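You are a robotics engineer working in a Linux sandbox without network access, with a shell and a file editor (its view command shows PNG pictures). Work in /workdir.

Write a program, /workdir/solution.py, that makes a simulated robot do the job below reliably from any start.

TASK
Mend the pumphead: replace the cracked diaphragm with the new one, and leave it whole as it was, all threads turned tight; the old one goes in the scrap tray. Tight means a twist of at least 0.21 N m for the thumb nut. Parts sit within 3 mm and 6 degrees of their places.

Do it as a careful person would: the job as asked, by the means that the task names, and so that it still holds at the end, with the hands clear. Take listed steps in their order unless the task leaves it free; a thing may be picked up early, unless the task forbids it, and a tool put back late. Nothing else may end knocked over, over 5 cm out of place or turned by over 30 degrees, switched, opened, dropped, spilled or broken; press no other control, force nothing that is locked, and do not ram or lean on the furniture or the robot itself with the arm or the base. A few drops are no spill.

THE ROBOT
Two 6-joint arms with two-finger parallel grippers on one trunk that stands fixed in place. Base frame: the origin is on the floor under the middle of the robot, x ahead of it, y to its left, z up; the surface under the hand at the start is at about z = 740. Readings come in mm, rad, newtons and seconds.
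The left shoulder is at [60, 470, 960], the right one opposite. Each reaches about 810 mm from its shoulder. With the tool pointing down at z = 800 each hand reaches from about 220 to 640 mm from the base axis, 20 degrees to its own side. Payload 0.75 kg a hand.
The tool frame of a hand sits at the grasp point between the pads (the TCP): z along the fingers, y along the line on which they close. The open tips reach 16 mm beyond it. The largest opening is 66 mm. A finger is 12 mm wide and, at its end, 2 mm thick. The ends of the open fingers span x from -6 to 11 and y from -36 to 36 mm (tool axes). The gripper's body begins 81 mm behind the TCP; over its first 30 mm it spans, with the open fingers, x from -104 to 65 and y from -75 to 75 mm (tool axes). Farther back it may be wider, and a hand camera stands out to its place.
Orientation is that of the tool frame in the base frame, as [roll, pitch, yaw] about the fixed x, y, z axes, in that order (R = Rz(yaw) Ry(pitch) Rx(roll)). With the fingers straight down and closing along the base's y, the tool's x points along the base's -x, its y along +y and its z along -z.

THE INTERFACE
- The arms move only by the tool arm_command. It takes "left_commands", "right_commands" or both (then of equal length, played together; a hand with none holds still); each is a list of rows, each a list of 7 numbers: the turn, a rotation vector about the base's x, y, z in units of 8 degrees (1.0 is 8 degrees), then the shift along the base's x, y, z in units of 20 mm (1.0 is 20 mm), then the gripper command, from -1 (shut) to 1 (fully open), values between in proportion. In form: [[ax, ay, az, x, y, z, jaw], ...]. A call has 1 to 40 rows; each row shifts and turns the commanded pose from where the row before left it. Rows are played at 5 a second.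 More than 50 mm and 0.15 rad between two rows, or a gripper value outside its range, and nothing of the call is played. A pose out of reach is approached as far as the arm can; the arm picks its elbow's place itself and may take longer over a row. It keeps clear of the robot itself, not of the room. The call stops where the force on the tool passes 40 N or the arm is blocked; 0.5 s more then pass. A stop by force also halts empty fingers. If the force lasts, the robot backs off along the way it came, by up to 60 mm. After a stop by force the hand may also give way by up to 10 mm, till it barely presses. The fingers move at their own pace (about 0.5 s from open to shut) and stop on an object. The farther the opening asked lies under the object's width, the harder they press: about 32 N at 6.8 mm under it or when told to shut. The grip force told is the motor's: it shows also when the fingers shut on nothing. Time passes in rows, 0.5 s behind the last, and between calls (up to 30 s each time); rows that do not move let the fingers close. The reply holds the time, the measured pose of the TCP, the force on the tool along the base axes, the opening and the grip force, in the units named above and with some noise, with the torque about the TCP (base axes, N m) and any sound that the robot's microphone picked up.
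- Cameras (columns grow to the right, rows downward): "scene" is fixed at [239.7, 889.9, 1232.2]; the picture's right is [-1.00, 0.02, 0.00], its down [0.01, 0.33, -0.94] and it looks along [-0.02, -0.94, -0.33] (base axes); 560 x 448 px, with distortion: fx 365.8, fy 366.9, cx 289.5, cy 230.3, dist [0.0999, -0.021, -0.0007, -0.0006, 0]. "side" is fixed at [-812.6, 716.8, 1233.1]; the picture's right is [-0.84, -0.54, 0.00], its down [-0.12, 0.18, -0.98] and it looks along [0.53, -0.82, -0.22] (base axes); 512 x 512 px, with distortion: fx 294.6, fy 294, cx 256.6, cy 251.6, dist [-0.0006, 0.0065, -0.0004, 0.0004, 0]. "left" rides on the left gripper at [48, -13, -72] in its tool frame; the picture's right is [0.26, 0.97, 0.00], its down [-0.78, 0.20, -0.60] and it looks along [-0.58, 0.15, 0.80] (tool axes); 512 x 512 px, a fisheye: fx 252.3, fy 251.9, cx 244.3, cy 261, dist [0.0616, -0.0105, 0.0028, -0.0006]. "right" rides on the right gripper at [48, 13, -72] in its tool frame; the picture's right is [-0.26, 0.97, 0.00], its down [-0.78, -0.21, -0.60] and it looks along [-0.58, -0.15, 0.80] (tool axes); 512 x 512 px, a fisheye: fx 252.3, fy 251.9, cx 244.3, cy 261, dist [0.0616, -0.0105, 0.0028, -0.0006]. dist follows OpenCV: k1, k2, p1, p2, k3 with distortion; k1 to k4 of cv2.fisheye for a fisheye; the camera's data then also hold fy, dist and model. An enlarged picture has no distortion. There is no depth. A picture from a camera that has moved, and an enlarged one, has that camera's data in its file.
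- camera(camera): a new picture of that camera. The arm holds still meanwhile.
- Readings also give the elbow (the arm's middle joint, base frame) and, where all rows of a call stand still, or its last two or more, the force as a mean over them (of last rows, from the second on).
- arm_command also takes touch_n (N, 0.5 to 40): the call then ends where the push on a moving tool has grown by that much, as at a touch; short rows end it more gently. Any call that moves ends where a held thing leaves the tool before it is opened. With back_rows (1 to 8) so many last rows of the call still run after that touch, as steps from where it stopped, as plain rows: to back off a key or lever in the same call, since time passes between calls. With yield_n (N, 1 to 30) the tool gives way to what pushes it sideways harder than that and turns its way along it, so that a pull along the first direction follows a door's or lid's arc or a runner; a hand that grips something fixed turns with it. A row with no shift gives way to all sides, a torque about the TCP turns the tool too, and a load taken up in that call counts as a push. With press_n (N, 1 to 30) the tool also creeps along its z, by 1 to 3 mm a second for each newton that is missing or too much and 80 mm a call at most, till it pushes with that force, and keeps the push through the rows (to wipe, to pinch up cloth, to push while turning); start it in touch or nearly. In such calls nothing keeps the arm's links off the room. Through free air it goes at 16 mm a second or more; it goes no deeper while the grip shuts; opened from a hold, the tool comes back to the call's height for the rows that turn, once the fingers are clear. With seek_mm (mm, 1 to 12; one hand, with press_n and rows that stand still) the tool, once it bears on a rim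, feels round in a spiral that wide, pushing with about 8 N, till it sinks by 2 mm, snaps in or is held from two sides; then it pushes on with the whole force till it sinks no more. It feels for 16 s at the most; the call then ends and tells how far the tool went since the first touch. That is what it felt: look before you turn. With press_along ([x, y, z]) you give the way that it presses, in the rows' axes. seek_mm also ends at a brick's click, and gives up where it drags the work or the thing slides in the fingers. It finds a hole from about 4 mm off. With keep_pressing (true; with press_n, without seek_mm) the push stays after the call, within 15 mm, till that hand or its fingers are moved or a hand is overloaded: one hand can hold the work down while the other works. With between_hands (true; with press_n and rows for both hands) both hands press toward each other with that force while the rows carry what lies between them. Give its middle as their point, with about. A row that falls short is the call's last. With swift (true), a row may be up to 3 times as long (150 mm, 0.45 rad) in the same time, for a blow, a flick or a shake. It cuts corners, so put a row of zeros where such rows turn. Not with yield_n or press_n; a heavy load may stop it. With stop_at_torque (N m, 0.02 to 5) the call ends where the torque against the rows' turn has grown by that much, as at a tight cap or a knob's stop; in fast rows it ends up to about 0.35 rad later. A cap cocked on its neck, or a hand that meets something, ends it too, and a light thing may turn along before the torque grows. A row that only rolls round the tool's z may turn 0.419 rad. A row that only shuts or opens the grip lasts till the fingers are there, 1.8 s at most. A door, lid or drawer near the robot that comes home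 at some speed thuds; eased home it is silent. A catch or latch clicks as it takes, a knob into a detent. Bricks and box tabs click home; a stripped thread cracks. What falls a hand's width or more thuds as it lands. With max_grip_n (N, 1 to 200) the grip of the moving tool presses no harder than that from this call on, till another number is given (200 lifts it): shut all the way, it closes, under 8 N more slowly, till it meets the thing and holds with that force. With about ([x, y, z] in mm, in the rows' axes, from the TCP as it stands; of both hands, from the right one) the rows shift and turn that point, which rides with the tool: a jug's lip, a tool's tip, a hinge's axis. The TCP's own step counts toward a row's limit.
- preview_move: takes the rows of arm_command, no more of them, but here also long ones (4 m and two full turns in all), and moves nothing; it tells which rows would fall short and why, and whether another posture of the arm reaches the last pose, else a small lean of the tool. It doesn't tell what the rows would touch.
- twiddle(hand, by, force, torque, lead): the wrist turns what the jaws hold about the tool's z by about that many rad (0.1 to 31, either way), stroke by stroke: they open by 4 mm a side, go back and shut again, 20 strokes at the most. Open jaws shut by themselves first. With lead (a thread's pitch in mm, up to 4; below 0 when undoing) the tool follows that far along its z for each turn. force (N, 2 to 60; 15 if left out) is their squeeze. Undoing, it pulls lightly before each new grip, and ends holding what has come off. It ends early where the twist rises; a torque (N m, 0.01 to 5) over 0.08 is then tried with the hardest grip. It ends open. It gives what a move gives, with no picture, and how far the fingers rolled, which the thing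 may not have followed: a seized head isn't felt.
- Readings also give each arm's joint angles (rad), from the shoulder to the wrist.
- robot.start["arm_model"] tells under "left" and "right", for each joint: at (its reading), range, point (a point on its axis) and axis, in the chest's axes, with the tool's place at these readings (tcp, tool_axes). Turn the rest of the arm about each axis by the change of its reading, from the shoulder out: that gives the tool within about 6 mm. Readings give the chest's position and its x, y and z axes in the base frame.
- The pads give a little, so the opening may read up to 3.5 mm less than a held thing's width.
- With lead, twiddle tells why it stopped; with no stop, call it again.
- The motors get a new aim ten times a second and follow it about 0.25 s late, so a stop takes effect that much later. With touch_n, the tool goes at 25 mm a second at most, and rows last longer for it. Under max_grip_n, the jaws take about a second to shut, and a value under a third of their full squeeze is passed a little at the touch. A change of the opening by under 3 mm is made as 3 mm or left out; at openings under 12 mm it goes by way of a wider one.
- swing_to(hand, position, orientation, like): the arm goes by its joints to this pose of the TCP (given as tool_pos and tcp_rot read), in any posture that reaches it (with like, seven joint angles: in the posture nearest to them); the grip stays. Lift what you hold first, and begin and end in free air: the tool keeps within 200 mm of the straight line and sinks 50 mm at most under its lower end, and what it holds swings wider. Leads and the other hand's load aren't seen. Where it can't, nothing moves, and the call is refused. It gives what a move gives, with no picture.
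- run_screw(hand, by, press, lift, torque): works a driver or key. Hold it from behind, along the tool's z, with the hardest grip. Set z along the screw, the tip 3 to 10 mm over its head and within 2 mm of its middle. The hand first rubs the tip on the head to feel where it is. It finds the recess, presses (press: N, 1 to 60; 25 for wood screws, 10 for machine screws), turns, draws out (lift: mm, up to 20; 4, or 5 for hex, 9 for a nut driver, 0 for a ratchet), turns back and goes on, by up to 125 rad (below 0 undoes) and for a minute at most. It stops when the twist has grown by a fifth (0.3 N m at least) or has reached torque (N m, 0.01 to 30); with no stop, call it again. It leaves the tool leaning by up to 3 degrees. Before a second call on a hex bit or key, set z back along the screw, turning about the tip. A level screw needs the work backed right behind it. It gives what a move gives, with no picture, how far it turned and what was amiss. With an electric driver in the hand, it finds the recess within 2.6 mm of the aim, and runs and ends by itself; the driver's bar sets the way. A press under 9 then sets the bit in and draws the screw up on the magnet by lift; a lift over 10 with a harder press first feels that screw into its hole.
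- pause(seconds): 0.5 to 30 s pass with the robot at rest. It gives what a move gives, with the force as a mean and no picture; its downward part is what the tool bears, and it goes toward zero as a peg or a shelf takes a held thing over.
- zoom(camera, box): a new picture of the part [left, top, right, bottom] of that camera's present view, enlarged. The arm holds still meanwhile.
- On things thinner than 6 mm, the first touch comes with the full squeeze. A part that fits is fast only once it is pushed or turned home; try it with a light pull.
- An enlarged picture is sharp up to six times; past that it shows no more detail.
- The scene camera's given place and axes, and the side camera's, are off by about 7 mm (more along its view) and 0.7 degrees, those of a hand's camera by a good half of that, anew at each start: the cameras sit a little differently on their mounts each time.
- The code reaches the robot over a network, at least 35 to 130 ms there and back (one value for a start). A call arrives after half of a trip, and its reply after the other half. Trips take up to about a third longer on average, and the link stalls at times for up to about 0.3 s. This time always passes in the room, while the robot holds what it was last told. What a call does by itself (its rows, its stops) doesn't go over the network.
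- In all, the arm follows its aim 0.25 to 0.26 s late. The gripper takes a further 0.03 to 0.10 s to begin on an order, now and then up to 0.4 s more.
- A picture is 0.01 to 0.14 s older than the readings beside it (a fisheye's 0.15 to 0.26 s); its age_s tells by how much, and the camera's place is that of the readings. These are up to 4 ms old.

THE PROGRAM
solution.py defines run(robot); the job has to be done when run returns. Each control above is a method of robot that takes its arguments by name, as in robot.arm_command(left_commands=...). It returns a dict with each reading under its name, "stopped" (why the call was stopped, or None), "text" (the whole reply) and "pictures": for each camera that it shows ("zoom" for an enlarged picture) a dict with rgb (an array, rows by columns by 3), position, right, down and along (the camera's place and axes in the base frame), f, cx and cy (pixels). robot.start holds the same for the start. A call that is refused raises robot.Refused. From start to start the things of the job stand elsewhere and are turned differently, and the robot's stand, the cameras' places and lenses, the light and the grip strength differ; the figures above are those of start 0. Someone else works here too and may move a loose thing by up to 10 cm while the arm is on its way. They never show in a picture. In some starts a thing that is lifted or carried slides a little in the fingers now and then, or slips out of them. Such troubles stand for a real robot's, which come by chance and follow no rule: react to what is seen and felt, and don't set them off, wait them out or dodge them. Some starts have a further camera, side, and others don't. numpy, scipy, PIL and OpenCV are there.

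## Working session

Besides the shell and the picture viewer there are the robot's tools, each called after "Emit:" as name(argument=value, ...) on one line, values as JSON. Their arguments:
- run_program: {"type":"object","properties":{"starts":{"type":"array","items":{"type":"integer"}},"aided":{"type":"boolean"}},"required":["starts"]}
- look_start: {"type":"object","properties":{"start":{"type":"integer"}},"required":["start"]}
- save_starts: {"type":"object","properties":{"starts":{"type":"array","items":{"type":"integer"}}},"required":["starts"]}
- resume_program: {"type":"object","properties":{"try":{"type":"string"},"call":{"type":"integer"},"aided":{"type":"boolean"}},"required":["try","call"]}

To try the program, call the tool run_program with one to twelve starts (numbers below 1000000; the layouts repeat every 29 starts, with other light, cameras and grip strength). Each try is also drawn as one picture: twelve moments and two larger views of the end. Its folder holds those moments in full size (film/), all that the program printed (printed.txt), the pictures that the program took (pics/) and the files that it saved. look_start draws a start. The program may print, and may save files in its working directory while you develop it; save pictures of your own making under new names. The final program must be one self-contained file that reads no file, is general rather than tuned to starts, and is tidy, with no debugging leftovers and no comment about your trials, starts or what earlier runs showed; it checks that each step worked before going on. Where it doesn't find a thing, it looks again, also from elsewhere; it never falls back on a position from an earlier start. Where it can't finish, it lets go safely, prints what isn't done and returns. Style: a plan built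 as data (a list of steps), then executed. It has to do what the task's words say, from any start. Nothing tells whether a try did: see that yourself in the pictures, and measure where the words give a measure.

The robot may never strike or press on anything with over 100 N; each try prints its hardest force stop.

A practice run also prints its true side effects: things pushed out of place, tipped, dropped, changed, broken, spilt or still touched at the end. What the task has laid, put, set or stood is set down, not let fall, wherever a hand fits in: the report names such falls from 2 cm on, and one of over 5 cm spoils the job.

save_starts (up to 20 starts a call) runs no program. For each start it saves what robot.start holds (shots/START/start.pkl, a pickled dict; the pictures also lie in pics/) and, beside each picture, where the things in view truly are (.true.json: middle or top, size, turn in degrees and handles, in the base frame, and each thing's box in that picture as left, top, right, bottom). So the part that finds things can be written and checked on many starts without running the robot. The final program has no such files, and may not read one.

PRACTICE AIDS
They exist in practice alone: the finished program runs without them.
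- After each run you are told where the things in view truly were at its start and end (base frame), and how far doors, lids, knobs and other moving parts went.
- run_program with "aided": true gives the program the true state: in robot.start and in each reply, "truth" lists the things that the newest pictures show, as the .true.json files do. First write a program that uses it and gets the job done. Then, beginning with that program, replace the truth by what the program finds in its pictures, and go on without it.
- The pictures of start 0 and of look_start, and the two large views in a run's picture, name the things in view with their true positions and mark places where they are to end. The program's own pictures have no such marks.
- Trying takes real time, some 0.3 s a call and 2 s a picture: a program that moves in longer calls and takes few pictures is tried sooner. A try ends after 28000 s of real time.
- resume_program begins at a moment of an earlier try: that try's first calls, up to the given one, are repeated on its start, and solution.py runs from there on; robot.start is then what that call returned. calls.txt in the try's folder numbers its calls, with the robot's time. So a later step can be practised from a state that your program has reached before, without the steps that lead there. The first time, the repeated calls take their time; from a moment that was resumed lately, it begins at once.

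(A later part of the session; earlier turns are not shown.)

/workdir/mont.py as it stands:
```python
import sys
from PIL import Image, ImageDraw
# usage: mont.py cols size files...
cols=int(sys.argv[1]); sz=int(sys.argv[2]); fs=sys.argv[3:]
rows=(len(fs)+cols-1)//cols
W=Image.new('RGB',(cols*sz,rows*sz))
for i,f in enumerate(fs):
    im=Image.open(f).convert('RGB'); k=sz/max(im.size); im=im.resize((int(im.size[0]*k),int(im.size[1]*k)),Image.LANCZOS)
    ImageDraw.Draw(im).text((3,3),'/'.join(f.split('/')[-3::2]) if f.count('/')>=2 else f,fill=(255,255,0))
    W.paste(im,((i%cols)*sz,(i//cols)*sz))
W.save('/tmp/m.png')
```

Emit:
run_program(starts=[2,1,14], aided=true)

```text
start 2: the program ran to its end; ended at 135 s after 159 calls; force stops 0; side effects: none; picture: runs/005_start2/film.png
truly, at the start (base frame, mm): new diaphragm middle [425.0, 283.0, 752.0], turned -121.0 degrees; valve plate middle [382.0, 20.0, 844.0], turned -90.0 degrees; head cover middle [382.0, 20.0, 862.0], turned -90.0 degrees; thumb nut middle [382.0, 59.0, 878.0], turned -90.0 degrees; thumb nut middle [382.0, -19.0, 878.0], turned -90.0 degrees; scrap tray top [392.0, -215.0, 744.0], turned 90.0 degrees; spare pump middle [382.0, -20.0, 810.0], turned -90.0 degrees; spares block middle [382.0, 190.0, 748.0], turned -90.0 degrees; scrap tray middle [392.0, -215.0, 752.0], turned -90.0 degrees; blue plug middle [403.0, 349.0, 746.0], turned 90.0 degrees; blue lead middle [309.0, 373.0, 743.0]; blue plug middle [403.0, 396.0, 746.0], turned 90.0 degrees; leaflet middle [670.0, -2.0, 873.0], turned -101.0 degrees; cold pack middle [352.0, -390.0, 748.0], turned -95.0 degrees; blue plug middle [403.0, 444.0, 746.0], turned 90.0 degrees; sample case middle [462.0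, -390.0, 749.0], turned -86.0 degrees
truly, at the end (base frame, mm): new diaphragm middle [425.0, 283.0, 752.0], turned -121.0 degrees; valve plate middle [382.0, 20.0, 844.0], turned -90.0 degrees; head cover middle [382.0, 20.0, 862.0], turned -90.0 degrees; thumb nut middle [382.0, 59.0, 878.0], turned -90.0 degrees; thumb nut middle [382.0, -19.0, 878.0], turned -90.0 degrees; scrap tray top [392.0, -215.0, 744.0], turned 90.0 degrees; blue lead middle [309.0, 373.0, 743.0]; cold pack middle [352.0, -390.0, 748.0], turned -95.0 degrees; blue lead middle [309.0, 468.0, 743.0]; blue plug middle [403.0, 396.0, 746.0], turned 90.0 degrees; blue plug middle [403.0, 444.0, 746.0], turned 90.0 degrees; blue plug middle [403.0, 349.0, 746.0], turned 90.0 degrees; brown mailer left inner wall middle [369.0, -506.0, 741.0], turned to 0.0 degrees (shut 90.0, open 0.0); blue plug middle [403.0, 491.0, 746.0], turned 90.0 degrees; brown mailer left wall top middle [369.0, -540.0, 741.0], turned to 0.0 degrees (shut 90.0, open 0.0); brown mailer left front ear middle [280.0, -584.0, 741.0], turned to -0.0 degrees (shut 90.0, open 0.0)
truly, parts that move: brown mailer left inner wall turns from 90 (shut) to 0 (open) degrees: 0 at the start, 0 to 0 on the way, 0 at the end; brown mailer left wall top turns from 90 (shut) to 0 (open) degrees: 0 at the start, 0 to 0 on the way, 0 at the end; brown mailer left front ear turns from 90 (shut) to 0 (open) degrees: -0 at the start, -0 to -0 on the way, -0 at the end; brown mailer left outer wall turns from 90 (shut) to 0 (open) degrees: -0 at the start, -0 to -0 on the way, -0 at the end
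0, 130] [294.8, 19.9, 987.1] [-3.13, 0.004, -3.138] [-5.3, -11.3, -3.8] [0.18, -0.01, 0.0] 65.8 0.0  
105 [-50, 0, 90] [331.5, 18.9, 951.0] [-3.129, -0.002, 3.138] [-6.1, -9.0, -2.2] [-0.13, 0.04, -0.01] 65.8 0.0  
108 [-20, 0, 65] [361.4, 19.0, 927.5] [3.136, 0.0, 3.14] [-6.2, -10.0, -1.4] [-0.1, -0.01, -0.02] 65.8 0.0  
111 [0, 0, 65] [374.7, 20.7, 925.7] [3.126, -0.002, -2.518] [-2.1, -3.9, 0.5] [0.1, -0.15, -0.02] 65.8 0.1  ['right hand out of reach, approached as far as the arm can: row 6 (row 6: the arm is stretched; short by 3.0 mm and 0.052 rad)']
114 [0, 0, 65] [375.4, 18.7, 926.6] [3.128, -0.004, -2.17] [-3.0, -3.4, 1.3] [0.09, -0.1, -0.02] 65.8 0.0  ['right hand out of reach, approached as far as the arm can: row 4 (row 4: the arm is stretched; short by 3.0 mm and 0.122 rad)']
117 [0, 40, 70] [377.2, 29.6, 927.7] [3.114, 0.054, -1.969] [-1.5, -2.4, 1.8] [-0.01, -0.02, -0.02] 65.8 0.0  ['right hand out of reach, approached as far as the arm can: row 3 (row 3: the arm is stretched; short by 9.0 mm and 0.105 rad)']
120 [0, -60, 70] [383.5, -39.5, 919.8] [3.121, -0.01, -1.571] [8.1, 10.4, 0.3] [-0.13, 0.16, 0.02] 65.8 0.0  
123 [0, -120, 100] [381.8, -98.4, 965.3] [-3.14, 0.005, -1.565] [7.3, 7.4, -0.3] [-0.07, 0.12, 0.03] 65.8 0.1  
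126 [0, -60, 100] [381.6, -42.0, 971.6] [-3.133, 0.021, -0.79] [-5.9, -8.0, -2.7] [0.11, -0.13, -0.01] 65.8 0.1  
129 [-30, -60, 100] [352.6, -40.5, 949.8] [3.119, 0.026, -0.093] [0.8, 0.3, -1.6] [0.16, -0.06, -0.01] 65.8 0.1  
132 [-100, -120, 120] [282.8, -98.2, 988.2] [-3.121, -0.044, -1.56] [4.3, 7.9, 0.5] [0.06, 0.06, 0.0] 65.8 0.0  
135 [-130, -150, -40] [251.4, -129.5, 833.8] [-3.124, 0.017, -2.362] [0.0, 0.0, 3.1] [-0.11, 0.07, -0.02] 65.8 0.0  
138 [-130, 0, 0] [252.7, 17.1, 857.2] [-3.133, -0.001, -2.791] [-4.0, -8.2, -0.4] [0.2, -0.01, -0.01] 65.8 0.0  
141 [-20, -60, 120] [362.3, -37.3, 974.0] [-3.123, 0.003, 2.625] [-3.0, -4.3, -2.1] [0.13, -0.1, 0.03] 65.8 0.1  
144 [0, -70, 90] [380.1, -49.0, 954.7] [3.131, 0.028, 1.569] [1.8, 4.1, 0.7] [-0.01, -0.02, 0.02] 65.8 0.1  
147 [0, 0, 80] [382.0, 18.3, 945.4] [3.136, 0.227, -3.141] [0.9, 0.5, 1.3] [-0.05, 0.1, -0.01] 65.8 0.1  
150 [0, -60, 80] [384.2, -40.9, 946.5] [3.137, -0.202, 3.133] [-2.2, -2.7, 0.4] [0.11, -0.14, -0.07] 65.8 0.0  
153 [0, -60, 80] [380.0, -39.4, 939.0] [-2.927, -0.007, -3.135] [-6.9, -10.4, -1.9] [0.18, -0.04, 0.05] 65.8 0.0  
156 [-90, 0, 130] [290.4, 22.0, 978.4] [-3.105, -0.005, -3.138] [2.5, 5.9, -0.7] [-0.04, -0.04, 0.0] 65.8 0.0

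start 1: the program ran to its end; ended at 135 s after 159 calls; force stops 0; side effects: none; picture: runs/005_start1/film.png
truly, at the start (base frame, mm): new diaphragm middle [273.0, 304.0, 752.0], turned 156.0 degrees; valve plate middle [332.0, 20.0, 844.0], turned -90.0 degrees; head cover middle [332.0, 20.0, 862.0], turned -90.0 degrees; thumb nut middle [332.0, 59.0, 878.0], turned -90.0 degrees; thumb nut middle [332.0, -19.0, 878.0], turned -90.0 degrees; scrap tray top [342.0, -215.0, 744.0], turned 90.0 degrees; spare pump middle [332.0, -20.0, 810.0], turned -90.0 degrees; scrap tray middle [342.0, -215.0, 752.0], turned -90.0 degrees; spares block middle [332.0, 190.0, 748.0], turned -90.0 degrees; leaflet middle [597.0, 117.0, 873.0], turned -103.0 degrees; blue plug middle [353.0, 349.0, 746.0], turned 90.0 degrees; blue lead middle [259.0, 373.0, 743.0]; cold pack middle [302.0, -390.0, 748.0], turned -95.0 degrees; sample case middle [412.0, -390.0, 749.0], turned -86.0 degrees; blue plug middle [353.0, 396.0, 746.0], turned 90.0 degrees
truly, at the end (base frame, mm): new diaphragm middle [273.0, 304.0, 752.0], turned 156.0 degrees; valve plate middle [332.0, 20.0, 844.0], turned -90.0 degrees; head cover middle [332.0, 20.0, 862.0], turned -90.0 degrees; thumb nut middle [332.0, 59.0, 878.0], turned -90.0 degrees; thumb nut middle [332.0, -19.0, 878.0], turned -90.0 degrees; scrap tray top [342.0, -215.0, 744.0], turned 90.0 degrees; blue lead middle [259.0, 373.0, 743.0]; cold pack middle [302.0, -390.0, 748.0], turned -95.0 degrees; blue lead middle [259.0, 468.0, 743.0]; blue plug middle [353.0, 396.0, 746.0], turned 90.0 degrees; blue plug middle [353.0, 444.0, 746.0], turned 90.0 degrees; blue plug middle [353.0, 349.0, 746.0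], turned 90.0 degrees; blue plug middle [353.0, 491.0, 746.0], turned 90.0 degrees; brown mailer left inner wall middle [319.0, -506.0, 741.0], turned to 0.0 degrees (shut 90.0, open 0.0); sample case middle [412.0, -390.0, 749.0], turned -86.0 degrees; blue plug middle [353.0, 538.0, 746.0], turned 90.0 degrees
truly, parts that move: brown mailer left inner wall turns from 90 (shut) to 0 (open) degrees: 0 at the start, 0 to 0 on the way, 0 at the end; brown mailer left wall top turns from 90 (shut) to 0 (open) degrees: 0 at the start, 0 to 0 on the way, 0 at the end; brown mailer left front ear turns from 90 (shut) to 0 (open) degrees: -0 at the start, -0 to -0 on the way, -0 at the end; brown mailer left outer wall turns from 90 (shut) to 0 (open) degrees: -0 at the start, -0 to -0 on the way, -0 at the end; brown mailer left back ear turns from 90 (shut) to 0 (open) degrees: 0 at the start, 0 to 0 on the way, 0 at the end
, -0.13, 0.02] 66.0 0.2  
85 [0, 60, 80] [330.6, 80.8, 940.9] [2.93, -0.01, 3.133] [-4.7, 7.1, -1.0] [-0.17, 0.01, -0.04] 66.0 0.1  
88 [-90, 0, 130] [243.7, 18.9, 980.1] [3.111, -0.003, -3.138] [3.3, -6.9, -0.6] [0.14, -0.01, -0.02] 66.0 0.1  
102 [-90, 0, 130] [244.1, 20.8, 988.4] [-3.128, 0.005, -3.136] [-3.9, -9.8, -3.3] [0.16, 0.01, 0.01] 66.0 0.0  
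105 [-50, 0, 90] [281.4, 18.7, 956.3] [3.136, 0.003, 3.14] [0.5, 0.8, 2.2] [-0.15, 0.03, -0.04] 66.0 0.0  
108 [-20, 0, 65] [312.1, 16.0, 921.7] [-3.135, -0.004, 3.14] [-4.4, -8.8, -0.7] [-0.19, 0.05, 0.02] 66.0 0.1  
111 [0, 0, 65] [330.7, 23.9, 928.0] [3.128, -0.007, -2.358] [-5.7, -10.7, -1.5] [0.14, -0.16, 0.01] 66.0 0.1  
114 [0, 0, 65] [332.1, 21.0, 923.4] [3.124, -0.005, -1.567] [1.6, 3.2, 0.1] [-0.03, 0.08, 0.0] 66.0 0.0  
117 [0, 40, 70] [334.4, 56.9, 934.0] [-3.14, 0.171, -1.574] [-4.0, -6.7, -2.0] [-0.18, 0.03, 0.0] 66.0 0.0  
120 [0, -60, 70] [331.5, -35.4, 923.8] [3.131, -0.007, -1.571] [6.3, 9.0, -0.4] [-0.02, 0.1, 0.0] 66.0 0.0  
123 [0, -120, 100] [331.7, -99.7, 966.5] [3.14, 0.007, -1.567] [4.9, 7.2, -0.2] [-0.05, 0.07, -0.06] 66.0 0.1  
126 [0, -60, 100] [333.2, -44.2, 968.4] [3.141, 0.018, -0.792] [-3.9, -7.5, -2.3] [0.12, -0.14, -0.02] 66.0 0.0  
129 [-30, -60, 100] [299.8, -37.8, 952.4] [3.129, 0.026, -0.084] [5.0, 9.5, 0.9] [-0.11, 0.16, 0.02] 66.0 0.0  
132 [-100, -120, 120] [234.6, -98.9, 988.8] [-3.119, -0.038, -1.569] [3.8, 7.2, 0.0] [0.21, -0.04, 0.04] 66.0 0.0  
135 [-130, -150, -40] [204.8, -127.5, 854.3] [-3.123, 0.007, -2.252] [0.4, 0.8, 3.0] [-0.16, 0.09, -0.05] 66.0 0.1  ["right hand out of reach, approached as far as the arm can: row 7 (row 7: the arm would meet the robot's body; short by 23.0 mm and 0.105 rad)"]
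138 [-130, 0, 0] [200.1, 17.1, 854.9] [-3.131, 0.0, -2.784] [-3.8, -7.5, -0.1] [0.17, -0.1, 0.01] 66.0 0.0  
141 [-20, -60, 120] [310.8, -36.0, 968.0] [-3.109, 0.01, 2.62] [0.2, 0.7, -2.8] [0.19, -0.05, 0.03] 66.0 0.1  
144 [0, -70, 90] [332.7, -50.0, 956.1] [3.119, 0.033, 1.566] [1.3, 2.4, -0.4] [-0.07, 0.03, 0.04] 66.0 0.2  
147 [0, 0, 80] [333.1, 17.4, 950.3] [3.142, 0.213, 3.133] [-4.3, -9.4, -1.4] [-0.05, 0.15, 0.0] 66.0 0.0  
150 [0, -60, 80] [333.9, -38.2, 933.3] [-3.136, -0.209, 3.138] [8.2, 9.5, 0.0] [0.05, -0.15, -0.02] 66.0 0.1  
153 [0, -60, 80] [329.6, -40.0, 952.7] [-2.953, -0.002, -3.127] [-5.5, -8.6, -2.2] [0.24, 0.02, 0.03] 66.0 0.1  
156 [-90, 0, 130] [243.7, 19.0, 975.6] [-3.098, -0.001, 3.136] [-0.2, 1.4, -1.2] [-0.13, -0.03, -0.02] 66.0 0.1

start 14: the program ran to its end; ended at 141 s after 159 calls; force stops 0; side effects: none; picture: runs/005_start14/film.png
truly, at the start (base frame, mm): new diaphragm middle [396.0, 262.0, 752.0], turned -116.0 degrees; valve plate middle [382.0, 20.0, 844.0], turned -90.0 degrees; head cover middle [382.0, 20.0, 862.0], turned -90.0 degrees; thumb nut middle [382.0, 59.0, 878.0], turned -90.0 degrees; thumb nut middle [382.0, -19.0, 878.0], turned -90.0 degrees; scrap tray top [392.0, -215.0, 744.0], turned 90.0 degrees; spare pump middle [382.0, -20.0, 810.0], turned -90.0 degrees; spares block middle [382.0, 190.0, 748.0], turned -90.0 degrees; scrap tray middle [392.0, -215.0, 752.0], turned -90.0 degrees; blue plug middle [403.0, 349.0, 746.0], turned 90.0 degrees; leaflet middle [632.0, 32.0, 873.0], turned -75.0 degrees; blue lead middle [309.0, 373.0, 743.0]; cold pack middle [352.0, -390.0, 748.0], turned -95.0 degrees; blue plug middle [403.0, 396.0, 746.0], turned 90.0 degrees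; sample case middle [462.0, -390.0, 749.0], turned -86.0 degrees; blue plug middle [403.0, 444.0, 746.0], turned 90.0 degrees
truly, at the end (base frame, mm): new diaphragm middle [396.0, 262.0, 752.0], turned -116.0 degrees; valve plate middle [382.0, 20.0, 844.0], turned -90.0 degrees; head cover middle [382.0, 20.0, 862.0], turned -90.0 degrees; thumb nut middle [382.0, 59.0, 878.0], turned -90.0 degrees; thumb nut middle [382.0, -19.0, 878.0], turned -90.0 degrees; scrap tray top [392.0, -215.0, 744.0], turned 90.0 degrees; blue lead middle [309.0, 373.0, 743.0]; cold pack middle [352.0, -390.0, 748.0], turned -95.0 degrees; blue lead middle [309.0, 468.0, 743.0]; blue plug middle [403.0, 396.0, 746.0], turned 90.0 degrees; blue plug middle [403.0, 349.0, 746.0], turned 90.0 degrees; blue plug middle [403.0, 444.0, 746.0], turned 90.0 degrees; brown mailer left inner wall middle [369.0, -506.0, 741.0], turned to 0.0 degrees (shut 90.0, open 0.0); blue plug middle [403.0, 491.0, 746.0], turned 90.0 degrees; brown mailer left wall top middle [369.0, -540.0, 741.0], turned to 0.0 degrees (shut 90.0, open 0.0); brown mailer left front ear middle [280.0, -584.0, 741.0], turned to -0.0 degrees (shut 90.0, open 0.0)
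truly, parts that move: brown mailer left inner wall turns from 90 (shut) to 0 (open) degrees: 0 at the start, 0 to 0 on the way, 0 at the end; brown mailer left wall top turns from 90 (shut) to 0 (open) degrees: 0 at the start, 0 to 0 on the way, 0 at the end; brown mailer left front ear turns from 90 (shut) to 0 (open) degrees: -0 at the start, -0 to -0 on the way, -0 at the end; brown mailer left outer wall turns from 90 (shut) to 0 (open) degrees: -0 at the start, -0 to -0 on the way, -0 at the end
0, 0, 130] [293.0, 19.5, 986.5] [-3.129, -0.003, -3.138] [-4.4, -11.5, -2.9] [0.14, -0.02, 0.01] 65.9 0.0  
105 [-50, 0, 90] [331.1, 18.2, 952.2] [-3.138, 0.003, 3.138] [-6.0, -9.8, -2.0] [-0.14, 0.03, 0.01] 65.9 0.0  
108 [-20, 0, 65] [363.3, 20.9, 926.4] [3.14, 0.003, -3.141] [-4.1, -7.3, -0.4] [-0.02, -0.09, 0.02] 65.9 0.0  
111 [0, 0, 65] [375.1, 20.1, 927.4] [3.126, -0.004, -2.515] [0.0, -0.9, 1.0] [0.06, -0.11, -0.04] 65.9 0.1  ['right hand out of reach, approached as far as the arm can: row 7 (row 7: the arm is stretched; short by 4.0 mm and 0.105 rad)']
114 [0, 0, 65] [376.9, 18.8, 926.2] [3.124, 0.0, -2.103] [0.1, 0.1, 1.6] [0.03, 0.0, 0.0] 65.9 0.1  ['right hand out of reach, approached as far as the arm can: row 4 (row 4: the arm is stretched; short by 2.0 mm and 0.052 rad)']
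117 [0, 40, 70] [379.5, 29.8, 926.3] [3.119, 0.06, -1.899] [-1.3, -0.2, 2.0] [-0.21, 0.09, 0.01] 65.9 0.1  ['right hand out of reach, approached as far as the arm can: row 3 (row 3: the arm is stretched; short by 11.0 mm and 0.105 rad)']
120 [0, -60, 70] [379.3, -38.2, 919.6] [3.115, -0.009, -1.562] [8.2, 11.0, -0.3] [-0.13, 0.15, 0.0] 65.9 0.1  
123 [0, -120, 100] [383.3, -99.2, 964.9] [-3.138, 0.002, -1.573] [8.1, 8.1, 1.4] [-0.08, 0.15, -0.02] 65.9 0.1  
126 [0, -60, 100] [382.3, -42.3, 973.1] [-3.135, 0.028, -0.791] [-6.6, -8.9, -2.5] [0.1, -0.15, -0.02] 65.9 0.2  
129 [-30, -60, 100] [352.6, -38.6, 949.7] [3.126, 0.023, -0.087] [7.7, 10.8, 2.2] [-0.16, 0.05, -0.03] 65.9 0.0  
132 [-100, -120, 120] [283.9, -98.8, 988.0] [-3.124, -0.045, -1.56] [4.0, 6.4, -0.3] [0.06, -0.06, 0.0] 65.9 0.0  
135 [-130, -150, -40] [250.3, -131.5, 834.1] [-3.12, 0.021, -2.354] [0.4, 0.8, 2.0] [-0.18, 0.1, 0.01] 65.9 0.0  
138 [-130, 0, 0] [250.9, 16.3, 856.7] [-3.133, -0.007, -2.796] [-2.5, -6.9, 0.1] [0.03, -0.03, -0.03] 65.9 0.1  
141 [-20, -60, 120] [360.5, -36.2, 977.3] [-3.126, 0.01, 2.614] [-4.4, -5.4, -3.4] [0.18, -0.06, 0.01] 65.9 0.0  
144 [0, -70, 90] [383.4, -48.3, 959.6] [3.121, 0.014, 1.576] [2.0, 2.4, 2.4] [-0.12, 0.1, -0.03] 65.9 0.2  
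147 [0, 0, 80] [381.8, 17.3, 936.3] [-3.126, 0.236, 3.135] [-6.3, -10.2, -1.5] [-0.09, 0.14, -0.06] 65.9 0.1  
150 [0, -60, 80] [382.9, -38.8, 943.5] [3.135, -0.204, 3.134] [-8.6, -10.2, -2.8] [0.1, -0.16, -0.04] 65.9 0.1  
153 [0, -60, 80] [380.9, -39.1, 941.7] [-2.932, -0.007, -3.13] [-7.7, -11.0, -2.8] [0.2, -0.07, 0.02] 65.9 0.1  
156 [-90, 0, 130] [292.4, 21.6, 978.6] [-3.114, -0.002, 3.141] [5.3, 8.6, 0.3] [-0.07, 0.02, -0.03] 65.9 0.1
```

```bash
cd /workdir; ls runs; head -42 runs/005*/printed.txt | cut -c1-230
```

```text
003_start0
004_start0
005_start1
005_start14
005_start2
==> runs/005_start1/printed.txt <==
2 dz-.5 [259.7, 126.3, 1082.2] [3.127, -0.01, 3.138] [0.6, -0.9, 1.5] [0.04, 0.02, 0.01] 66.0 0.1  
3 dz-.5 [259.7, 126.3, 1082.1] [3.127, -0.01, 3.138] [0.6, -1.6, 0.5] [0.04, 0.02, -0.03] 66.0 0.1  
4 dz-.5 [259.7, 126.3, 1082.1] [3.127, -0.01, 3.138] [0.7, -0.2, 0.4] [0.03, -0.02, 0.03] 66.0 0.0  
5 dz-.5 [259.8, 126.1, 1082.0] [3.129, -0.009, 3.138] [0.7, -1.7, 1.9] [0.12, 0.09, 0.0] 66.0 0.0  
6 dz-.5 [259.8, 126.1, 1081.8] [3.129, -0.01, 3.138] [1.5, -1.8, 2.4] [0.12, 0.09, -0.05] 66.0 0.1  
7 dz-.5 [259.8, 126.1, 1081.7] [3.129, -0.01, 3.138] [0.9, -2.7, 3.1] [0.15, 0.08, 0.01] 66.0 0.1  
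8 dz-.5 [260.2, 125.8, 1081.0] [3.131, -0.009, 3.138] [0.9, -2.6, 4.0] [0.14, 0.1, -0.02] 66.0 0.0  
9 dz-.5 [260.2, 125.9, 1080.8] [3.131, -0.009, 3.138] [1.9, -2.6, 2.2] [0.1, 0.08, 0.0] 66.0 0.1  
10 dz+.5 [260.2, 125.9, 1080.6] [3.129, -0.009, 3.138] [1.3, -2.0, 2.7] [0.13, 0.09, 0.0] 66.0 0.0  
11 dz+.5 [260.1, 126.0, 1080.5] [3.129, -0.009, 3.138] [1.4, -2.2, 2.6] [0.09, 0.05, -0.01] 66.0 0.1  
12 dz+.5 [259.8, 125.9, 1080.3] [3.129, -0.009, 3.138] [-1.1, 0.7, -0.2] [-0.01, 0.01, -0.01] 66.0 0.0  
13 dz+.5 [259.7, 126.1, 1080.3] [3.129, -0.01, 3.138] [-1.2, 1.4, -1.0] [-0.16, -0.08, 0.02] 66.0 0.2  
14 dz+.5 [259.7, 126.1, 1080.4] [3.129, -0.01, 3.138] [-1.2, 2.1, -1.6] [-0.13, -0.08, 0.02] 66.0 0.1  
15 dz+.5 [259.6, 126.8, 1080.8] [3.126, -0.012, 3.138] [-1.6, 1.9, -2.1] [-0.13, -0.12, 0.02] 66.0 0.1  
16 dz+.5 [259.6, 126.8, 1080.9] [3.126, -0.01, 3.138] [-0.9, 3.0, -2.7] [-0.12, -0.09, 0.03] 66.0 0.2  
17 dz+.5 [259.7, 126.7, 1081.0] [3.126, -0.01, 3.138] [-1.4, 2.0, -2.3] [-0.15, -0.09, 0.01] 66.0 0.1  
18 dxy+.5 [259.7, 126.8, 1081.1] [3.126, -0.01, 3.138] [-2.1, 1.9, -2.1] [-0.12, -0.07, 0.04] 66.0 0.1  
19 dxy+.5 [260.4, 127.1, 1081.0] [3.126, -0.01, 3.138] [-1.5, 1.1, -1.3] [-0.13, -0.07, 0.03] 66.0 0.0  
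20 dxy+.5 [260.5, 127.1, 1081.1] [3.126, -0.01, 3.138] [-1.5, 1.2, -1.9] [-0.14, -0.07, -0.02] 66.0 0.0  
21 dxy+.5 [261.3, 127.6, 1081.3] [3.126, -0.01, 3.138] [-0.3, -1.1, 0.3] [-0.01, 0.02, 0.0] 66.0 0.0  
22 dxy+.5 [261.3, 127.6, 1081.3] [3.126, -0.01, 3.138] [-1.0, 0.0, -0.2] [-0.01, 0.0, 0.01] 66.0 0.1  
23 dxy+.5 [261.8, 128.1, 1081.2] [3.126, -0.01, 3.138] [1.1, -3.4, 0.7] [0.07, 0.04, 0.0] 66.0 0.1  
34 [-90, 0, 130] [241.0, 27.7, 992.2] [3.138, -0.002, -3.138] [-3.9, 8.2, -1.5] [0.11, 0.17, -0.02] 66.0 0.0  
37 [-50, 0, 90] [280.0, 18.2, 951.0] [3.138, -0.002, -3.141] [-3.7, 8.6, -1.7] [0.1, 0.13, -0.01] 66.0 0.1  
40 [-20, 0, 65] [313.6, 21.1, 927.5] [3.138, -0.002, -3.141] [-4.9, 8.0, -0.7] [0.15, 0.06, 0.01] 66.0 0.0  
43 [0, 0, 65] [330.6, 16.2, 926.3] [-3.124, -0.004, 2.352] [-6.0, 9.5, -1.5] [-0.13, -0.08, 0.02] 66.0 0.0  
46 [0, 0, 65] [331.8, 19.1, 926.9] [-3.12, 0.0, 1.576] [-3.1, 5.3, -0.5] [-0.16, -0.06, 0.02] 66.0 0.0  
49 [0, -40, 70] [334.6, -17.8, 931.7] [-3.142, 0.168, 1.574] [-5.4, 8.5, -1.0] [0.17, 0.03, -0.01] 66.0 0.1  
52 [0, 60, 70] [329.7, 75.6, 924.6] [-3.131, 0.002, 1.569] [4.5, -7.7, -1.1] [-0.06, -0.01, 0.04] 66.0 0.1  
55 [0, 120, 100] [334.1, 139.6, 968.4] [3.135, 0.005, 1.566] [4.9, -6.8, 0.1] [-0.17, -0.06, 0.04] 66.0 0.1  
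58 [0, 60, 100] [331.4, 85.8, 964.6] [-3.138, 0.014, 0.79] [-4.5, 6.3, -2.3] [-0.1, -0.08, 0.0] 66.0 0.1  
61 [-30, 60, 100] [304.3, 76.4, 954.8] [-3.131, 0.023, 0.086] [5.8, -8.7, 1.3] [0.14, 0.09, 0.01] 66.0 0.0  
64 [-100, 120, 120] [232.7, 138.7, 987.6] [3.126, -0.043, 1.561] [2.8, -5.8, -0.4] [-0.1, -0.06, 0.01] 66.0 0.0  
67 [-130, 150, -40] [203.6, 167.0, 854.2] [3.121, 0.012, 2.25] [-0.1, -0.7, 2.7] [0.13, 0.11, 0.05] 66.0 0.0  ["left hand out of reach, approached as far as the arm can: row 7 (row 7: the arm would meet the robot's body; short by 
70 [-130, 0, 0] [200.3, 24.6, 857.6] [3.126, -0.005, 2.785] [-2.4, 7.6, 0.8] [-0.05, -0.08, -0.04] 66.0 0.1  
73 [-20, 60, 120] [311.7, 76.0, 967.2] [3.112, 0.01, -2.62] [0.3, -0.8, -3.8] [-0.16, -0.01, 0.0] 66.0 0.1  
76 [0, 70, 90] [332.4, 88.6, 957.7] [-3.113, 0.026, -1.569] [5.7, -7.8, 1.5] [0.12, 0.16, 0.02] 66.0 0.1  
79 [0, 0, 80] [332.7, 23.6, 947.6] [3.141, 0.225, -3.136] [-3.3, 7.1, -1.0] [0.06, 0.09, 0.01] 66.0 0.0  
82 [0, 60, 80] [333.7, 78.1, 944.0] [-3.133, -0.201, -3.138] [-1.8, 2.4, 0.2] [-0.08, -0.13, 0.02] 66.0 0.2  
85 [0, 60, 80] [330.6, 80.8, 940.9] [2.93, -0.01, 3.133] [-4.7, 7.1, -1.0] [-0.17, 0.01, -0.04] 66.0 0.1  
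88 [-90, 0, 130] [243.7, 18.9, 980.1] [3.111, -0.003, -3.138] [3.3, -6.9, -0.6] [0.14, -0.01, -0.02] 66.0 0.1  
102 [-90, 0, 130] [244.1, 20.8, 988.4] [-3.128, 0.005, -3.136] [-3.9, -9.8, -3.3] [0.16, 0.01, 0.01] 66.0 0.0  

==> runs/005_start14/printed.txt <==
2 dz-.5 [329.0, 127.0, 1035.1] [3.129, -0.01, 3.14] [0.3, -0.4, 0.7] [0.13, 0.04, 0.0] 65.9 0.1  
3 dz-.5 [329.0, 127.0, 1035.0] [3.129, -0.01, 3.14] [-0.7, -0.3, 0.7] [0.07, -0.02, -0.02] 65.9 0.0  
4 dz-.5 [329.1, 126.7, 1034.9] [3.131, -0.01, 3.14] [1.6, -2.3, 1.5] [0.15, 0.04, 0.0] 65.9 0.0  
5 dz-.5 [329.1, 126.7, 1034.5] [3.131, -0.01, 3.14] [2.4, -3.8, 2.2] [0.15, 0.08, -0.02] 65.9 0.1  
6 dz-.5 [328.9, 126.6, 1034.3] [3.131, -0.01, 3.14] [2.9, -3.9, 2.3] [0.18, 0.07, 0.04] 65.9 0.0  
7 dz-.5 [328.8, 126.6, 1033.8] [3.131, -0.01, 3.14] [3.1, -2.9, 3.2] [0.12, 0.04, -0.01] 65.9 0.1  
8 dz-.5 [328.7, 126.9, 1033.5] [3.129, -0.01, 3.14] [2.1, -2.7, 2.5] [0.14, 0.07, -0.02] 65.9 0.0  
9 dz-.5 [328.7, 126.8, 1033.4] [3.131, -0.01, 3.14] [1.4, -2.5, 1.4] [0.13, 0.13, 0.0] 65.9 0.1  
10 dz+.5 [328.7, 126.9, 1033.3] [3.129, -0.01, 3.14] [1.1, -0.9, 1.5] [0.12, 0.06, 0.04] 65.9 0.1  
11 dz+.5 [328.7, 126.9, 1033.2] [3.129, -0.01, 3.14] [0.9, -0.9, 1.7] [0.15, 0.07, 0.01] 65.9 0.0  
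12 dz+.5 [328.6, 126.9, 1033.1] [3.129, -0.01, 3.14] [-0.3, 0.0, 0.4] [0.05, -0.02, -0.01] 65.9 0.0  
13 dz+.5 [328.6, 126.8, 1033.1] [3.129, -0.012, 3.14] [-0.5, 2.4, -0.7] [-0.06, -0.09, 0.0] 65.9 0.0  
14 dz+.5 [328.6, 126.8, 1033.1] [3.129, -0.012, 3.14] [-1.1, 1.2, -1.7] [-0.09, -0.08, 0.03] 65.9 0.0  
15 dz+.5 [328.4, 127.1, 1033.2] [3.128, -0.012, 3.14] [-2.3, 2.2, -2.5] [-0.13, -0.13, 0.0] 65.9 0.1  
16 dz+.5 [328.4, 127.1, 1033.4] [3.128, -0.012, 3.14] [-1.7, 2.2, -0.7] [-0.12, -0.14, 0.01] 65.9 0.1  
17 dz+.5 [328.4, 127.1, 1033.5] [3.129, -0.013, 3.14] [-2.1, 2.4, -1.3] [-0.07, -0.1, 0.0] 65.9 0.0  
18 dxy+.5 [328.5, 127.0, 1033.6] [3.129, -0.013, 3.14] [-1.0, 0.0, -1.1] [-0.1, -0.1, 0.01] 65.9 0.0  
19 dxy+.5 [328.7, 127.3, 1033.6] [3.129, -0.013, 3.14] [-1.8, 1.5, -2.2] [-0.1, -0.11, 0.02] 65.9 0.2  
20 dxy+.5 [329.8, 127.8, 1033.6] [3.129, -0.013, 3.14] [0.0, 0.0, -0.4] [-0.07, -0.11, 0.02] 65.9 0.1  
21 dxy+.5 [329.8, 127.8, 1033.6] [3.129, -0.013, 3.14] [0.8, -0.8, -0.5] [-0.04, -0.11, 0.01] 65.9 0.1  
22 dxy+.5 [330.3, 128.5, 1033.8] [3.129, -0.013, 3.138] [0.0, 0.0, -1.2] [-0.09, -0.09, 0.02] 65.9 0.1  
23 dxy+.5 [331.0, 128.9, 1033.7] [3.129, -0.013, 3.138] [0.5, -0.7, -0.6] [-0.03, -0.07, 0.0] 65.9 0.1  
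34 [-90, 0, 130] [290.8, 21.1, 993.4] [3.14, 0.005, 3.14] [-4.1, 8.6, -1.9] [-0.21, -0.03, -0.01] 65.9 0.0  
37 [-50, 0, 90] [331.3, 22.0, 950.6] [3.135, 0.002, -3.137] [-4.6, 7.4, -1.2] [0.18, 0.03, 0.0] 65.9 0.1  
40 [-20, 0, 65] [363.0, 20.3, 927.0] [3.14, -0.007, -3.137] [-3.9, 6.4, -0.5] [0.14, 0.04, 0.01] 65.9 0.1  
43 [0, 0, 65] [381.2, 18.7, 927.5] [-3.126, -0.005, 2.354] [-7.2, 9.8, -2.0] [-0.12, -0.09, 0.0] 65.9 0.2  
46 [0, 0, 65] [381.9, 19.2, 926.9] [-3.124, 0.008, 1.572] [-5.3, 6.4, 0.2] [-0.1, -0.1, -0.02] 65.9 0.1  
49 [0, -40, 70] [383.3, -16.9, 930.7] [-3.138, 0.162, 1.571] [-5.7, 9.3, -1.9] [0.14, 0.05, -0.02] 65.9 0.0  
52 [0, 60, 70] [382.5, 75.7, 923.4] [-3.131, -0.004, 1.567] [6.6, -7.5, -0.4] [-0.15, -0.05, 0.03] 65.9 0.1  
55 [0, 120, 100] [382.8, 139.0, 966.3] [-3.14, 0.007, 1.572] [5.3, -5.7, 0.2] [-0.11, -0.08, -0.01] 65.9 0.0  
58 [0, 60, 100] [381.3, 85.1, 968.5] [3.131, 0.016, 0.787] [-5.1, 6.7, -2.9] [-0.12, -0.12, -0.01] 65.9 0.1  
61 [-30, 60, 100] [352.6, 78.5, 952.9] [-3.124, 0.026, 0.092] [6.2, -8.4, 0.4] [0.12, 0.07, 0.01] 65.9 0.0  
64 [-100, 120, 120] [283.6, 138.1, 987.8] [3.124, -0.045, 1.562] [4.5, -6.2, 1.1] [0.04, -0.01, 0.0] 65.9 0.0  
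67 [-130, 150, -40] [250.1, 172.3, 829.5] [3.126, 0.016, 2.358] [-1.1, 0.7, 1.4] [-0.15, -0.12, 0.0] 65.9 0.0  
70 [-130, 0, 0] [252.1, 22.7, 857.3] [3.131, 0.0, 2.793] [-2.7, 6.7, -0.2] [-0.13, -0.1, -0.04] 65.9 0.2  
73 [-20, 60, 120] [359.4, 76.4, 970.0] [3.112, 0.007, -2.62] [-0.6, 1.6, -3.6] [-0.18, -0.08, -0.03] 65.9 0.1  
76 [0, 70, 90] [383.0, 88.5, 961.4] [-3.114, 0.017, -1.572] [-0.4, -0.2, -0.8] [-0.11, -0.05, -0.01] 65.9 0.1  
79 [0, 0, 80] [381.6, 23.7, 942.0] [3.135, 0.23, -3.133] [-3.9, 6.5, -0.6] [0.11, 0.09, 0.04] 65.9 0.0  
82 [0, 60, 80] [383.1, 78.3, 944.1] [-3.129, -0.203, -3.139] [-5.9, 6.1, -1.5] [-0.05, -0.14, 0.01] 65.9 0.1  
85 [0, 60, 80] [380.6, 79.9, 942.5] [2.932, -0.004, 3.128] [-6.2, 7.9, -1.2] [-0.16, -0.02, -0.02] 65.9 0.1  
88 [-90, 0, 130] [293.9, 17.6, 981.2] [3.119, -0.004, -3.135] [6.1, -11.6, 3.0] [0.18, 0.02, -0.02] 65.9 0.1  
102 [-90, 0, 130] [293.0, 19.5, 986.5] [-3.129, -0.003, -3.138] [-4.4, -11.5, -2.9] [0.14, -0.02, 0.01] 65.9 0.0  

==> runs/005_start2/printed.txt <==
2 dz-.5 [318.1, 153.9, 1035.8] [3.129, -0.01, 3.14] [0.1, -0.1, -0.3] [0.0, -0.03, 0.02] 66.0 0.1  
3 dz-.5 [318.1, 153.9, 1035.7] [3.129, -0.01, 3.14] [1.4, -1.3, 1.8] [0.1, 0.03, 0.03] 66.0 0.0  
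4 dz-.5 [318.1, 153.9, 1035.7] [3.129, -0.01, 3.14] [0.4, -1.3, 1.5] [0.16, 0.04, 0.0] 66.0 0.0  
5 dz-.5 [318.5, 153.5, 1035.3] [3.133, -0.009, 3.14] [2.4, -2.8, 3.6] [0.15, 0.04, 0.03] 66.0 0.2  
6 dz-.5 [318.5, 153.6, 1035.0] [3.133, -0.007, 3.14] [2.9, -2.9, 3.2] [0.14, 0.01, 0.02] 66.0 0.1  
7 dz-.5 [318.5, 153.4, 1033.9] [3.133, -0.007, 3.14] [1.9, -1.5, 2.3] [0.11, 0.05, 0.0] 66.0 0.0  
8 dz-.5 [318.4, 153.5, 1033.7] [3.133, -0.007, 3.14] [2.3, -2.0, 1.3] [0.15, 0.05, 0.03] 66.0 0.1  
9 dz-.5 [318.4, 153.5, 1033.6] [3.133, -0.009, 3.14] [2.2, -2.2, 2.3] [0.12, 0.04, -0.02] 66.0 0.1  
10 dz+.5 [318.3, 153.6, 1033.4] [3.133, -0.009, 3.14] [2.0, -1.7, 1.7] [0.13, 0.04, -0.01] 66.0 0.2  
11 dz+.5 [318.5, 153.5, 1033.4] [3.131, -0.009, 3.14] [0.4, -2.3, 1.7] [0.11, 0.06, -0.01] 66.0 0.1  
12 dz+.5 [318.4, 153.6, 1033.3] [3.131, -0.009, 3.14] [1.0, -1.5, 1.5] [0.11, 0.02, 0.0] 66.0 0.0  
13 dz+.5 [318.4, 153.6, 1033.2] [3.131, -0.009, 3.14] [-1.6, 1.0, -0.2] [-0.1, -0.1, -0.01] 66.0 0.0  
14 dz+.5 [318.5, 153.6, 1033.3] [3.131, -0.009, 3.14] [-1.9, 0.7, 0.1] [-0.08, -0.07, 0.02] 66.0 0.0  
15 dz+.5 [318.0, 154.2, 1033.4] [3.13, -0.011, 3.14] [-1.8, 2.5, -1.3] [-0.07, -0.08, 0.02] 66.0 0.1  
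16 dz+.5 [318.1, 154.2, 1033.5] [3.13, -0.011, 3.14] [-0.2, 1.0, -2.4] [-0.06, -0.1, -0.05] 66.0 0.0  
17 dz+.5 [317.7, 154.6, 1033.6] [3.128, -0.012, 3.14] [-1.6, 2.1, -2.9] [-0.06, -0.11, 0.0] 66.0 0.0  
18 dxy+.5 [317.7, 154.5, 1033.8] [3.128, -0.012, 3.14] [-2.7, 3.2, -2.5] [-0.08, -0.05, 0.04] 66.0 0.0  
19 dxy+.5 [318.4, 155.1, 1033.9] [3.128, -0.012, 3.14] [-2.2, 2.1, -1.8] [-0.09, -0.07, 0.03] 66.0 0.1  
20 dxy+.5 [318.4, 155.0, 1034.1] [3.128, -0.012, 3.14] [-1.2, 1.8, -2.0] [-0.09, -0.1, 0.04] 66.0 0.0  
21 dxy+.5 [319.5, 155.8, 1034.2] [3.128, -0.012, 3.14] [-1.5, 0.4, -1.8] [0.0, -0.04, 0.04] 66.0 0.1  
22 dxy+.5 [319.6, 155.8, 1034.2] [3.128, -0.012, 3.14] [-0.6, 0.0, -1.3] [-0.02, 0.01, 0.02] 66.0 0.2  
23 dxy+.5 [320.4, 156.5, 1034.2] [3.128, -0.012, 3.14] [-0.6, 0.8, -1.3] [-0.01, -0.03, 0.0] 66.0 0.1  
34 [-90, 0, 130] [291.4, 21.4, 992.1] [3.136, 0.004, 3.142] [-2.4, 3.9, -0.4] [0.11, 0.11, 0.0] 65.8 0.1  
37 [-50, 0, 90] [331.8, 22.1, 953.8] [3.138, -0.002, -3.134] [-5.4, 7.7, -2.0] [0.15, -0.02, 0.02] 65.8 0.1  
40 [-20, 0, 65] [361.6, 20.9, 925.7] [-3.139, 0.0, -3.142] [-5.5, 9.3, -0.9] [0.1, 0.05, 0.01] 65.8 0.0  
43 [0, 0, 65] [381.4, 16.2, 925.9] [-3.126, -0.009, 2.347] [-7.2, 9.9, -2.3] [-0.07, -0.09, 0.0] 65.8 0.0  
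46 [0, 0, 65] [383.4, 18.3, 925.3] [-3.124, 0.003, 1.572] [2.6, -3.7, 0.9] [-0.03, -0.03, 0.01] 65.8 0.0  
49 [0, -40, 70] [382.1, -17.4, 928.3] [-3.14, 0.166, 1.573] [2.2, -4.1, 0.4] [0.14, 0.03, 0.01] 65.8 0.1  
52 [0, 60, 70] [382.6, 76.2, 928.0] [-3.129, 0.0, 1.571] [6.7, -8.6, 0.1] [-0.04, 0.03, 0.01] 65.8 0.1  
55 [0, 120, 100] [380.0, 141.8, 964.2] [3.14, 0.0, 1.566] [6.1, -7.1, 1.8] [0.06, 0.14, 0.03] 65.8 0.0  
58 [0, 60, 100] [382.2, 83.4, 970.7] [3.135, 0.021, 0.793] [-6.7, 7.5, -2.5] [-0.04, -0.13, 0.01] 65.8 0.1  
61 [-30, 60, 100] [353.6, 76.9, 953.3] [-3.128, 0.026, 0.087] [6.1, -7.8, 0.9] [0.04, 0.08, 0.0] 65.8 0.1  
64 [-100, 120, 120] [283.6, 139.1, 985.9] [3.126, -0.044, 1.565] [4.4, -7.0, -0.1] [-0.07, 0.04, -0.02] 65.8 0.0  
67 [-130, 150, -40] [251.6, 171.8, 833.2] [3.124, 0.019, 2.356] [0.8, -1.1, 2.5] [0.15, 0.03, -0.04] 65.8 0.0  
70 [-130, 0, 0] [250.6, 25.5, 855.1] [3.131, -0.009, 2.791] [-2.8, 7.4, -0.8] [-0.1, -0.15, -0.04] 65.8 0.0  
73 [-20, 60, 120] [360.8, 76.2, 968.9] [3.114, 0.005, -2.62] [-0.9, 1.0, -3.9] [-0.14, 0.01, 0.02] 65.8 0.0  
76 [0, 70, 90] [383.7, 87.2, 966.2] [-3.11, 0.021, -1.569] [2.9, -3.3, 2.8] [0.06, 0.14, -0.03] 65.8 0.0  
79 [0, 0, 80] [381.3, 23.0, 940.6] [3.135, 0.229, -3.136] [-5.1, 7.6, -0.5] [0.04, 0.11, -0.01] 65.8 0.0  
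82 [0, 60, 80] [384.2, 80.9, 942.8] [-3.14, -0.203, -3.135] [-5.5, 7.6, -1.0] [-0.11, -0.11, 0.06] 65.8 0.1  
85 [0, 60, 80] [379.2, 76.7, 942.4] [2.937, -0.005, 3.128] [-7.4, 9.1, -1.1] [-0.15, -0.02, 0.01] 65.8 0.0  
88 [-90, 0, 130] [295.5, 19.1, 979.3] [3.112, -0.004, -3.138] [4.8, -10.5, 1.3] [0.14, 0.05, 0.02] 65.8 0.0  
102 [-90, 0, 130] [294.8, 19.9, 987.1] [-3.13, 0.004, -3.138] [-5.3, -11.3, -3.8] [0.18, -0.01, 0.0] 65.8 0.0  
```

```bash
cd /workdir; P=runs/005_start2/pics; ls $P | grep png | tr '\n' ' ' | cut -c1-900; python3 mont.py 4 400 $(ls $P/*left.png | sed -n '2p;3p;4p;5p;9p;11p;13p;15p')  $(ls $P/*zoom.png | sed -n '3p;5p;7p;9p')
```

```text
000_left.png 000_right.png 000_scene.png 000_side.png 029_left.png 031_left.png 034_left.png 036_left.png 038_left.png 040_left.png 041_zoom.png 044_left.png 045_zoom.png 047_left.png 048_zoom.png 051_left.png 052_zoom.png 054_left.png 055_zoom.png 057_left.png 058_zoom.png 061_left.png 062_zoom.png 064_left.png 065_zoom.png 067_left.png 068_zoom.png 071_left.png 072_zoom.png 074_left.png 075_zoom.png 078_left.png 079_zoom.png 081_left.png 082_zoom.png 085_left.png 086_zoom.png 088_left.png 089_zoom.png 092_left.png 093_zoom.png 095_left.png 096_zoom.png 098_left.png 099_zoom.png 102_left.png 103_zoom.png 107_right.png 109_right.png 111_right.png 113_right.png 116_right.png 118_right.png 119_zoom.png 122_right.png 123_zoom.png 125_right.png 126_zoom.png 128_right.png 129_zoom.png 131_right.png 132_zoom.png 135_right.png 136_zoom.png 138_right.png 139_zoom.png 141_right.png 142_zoom.png 1
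```

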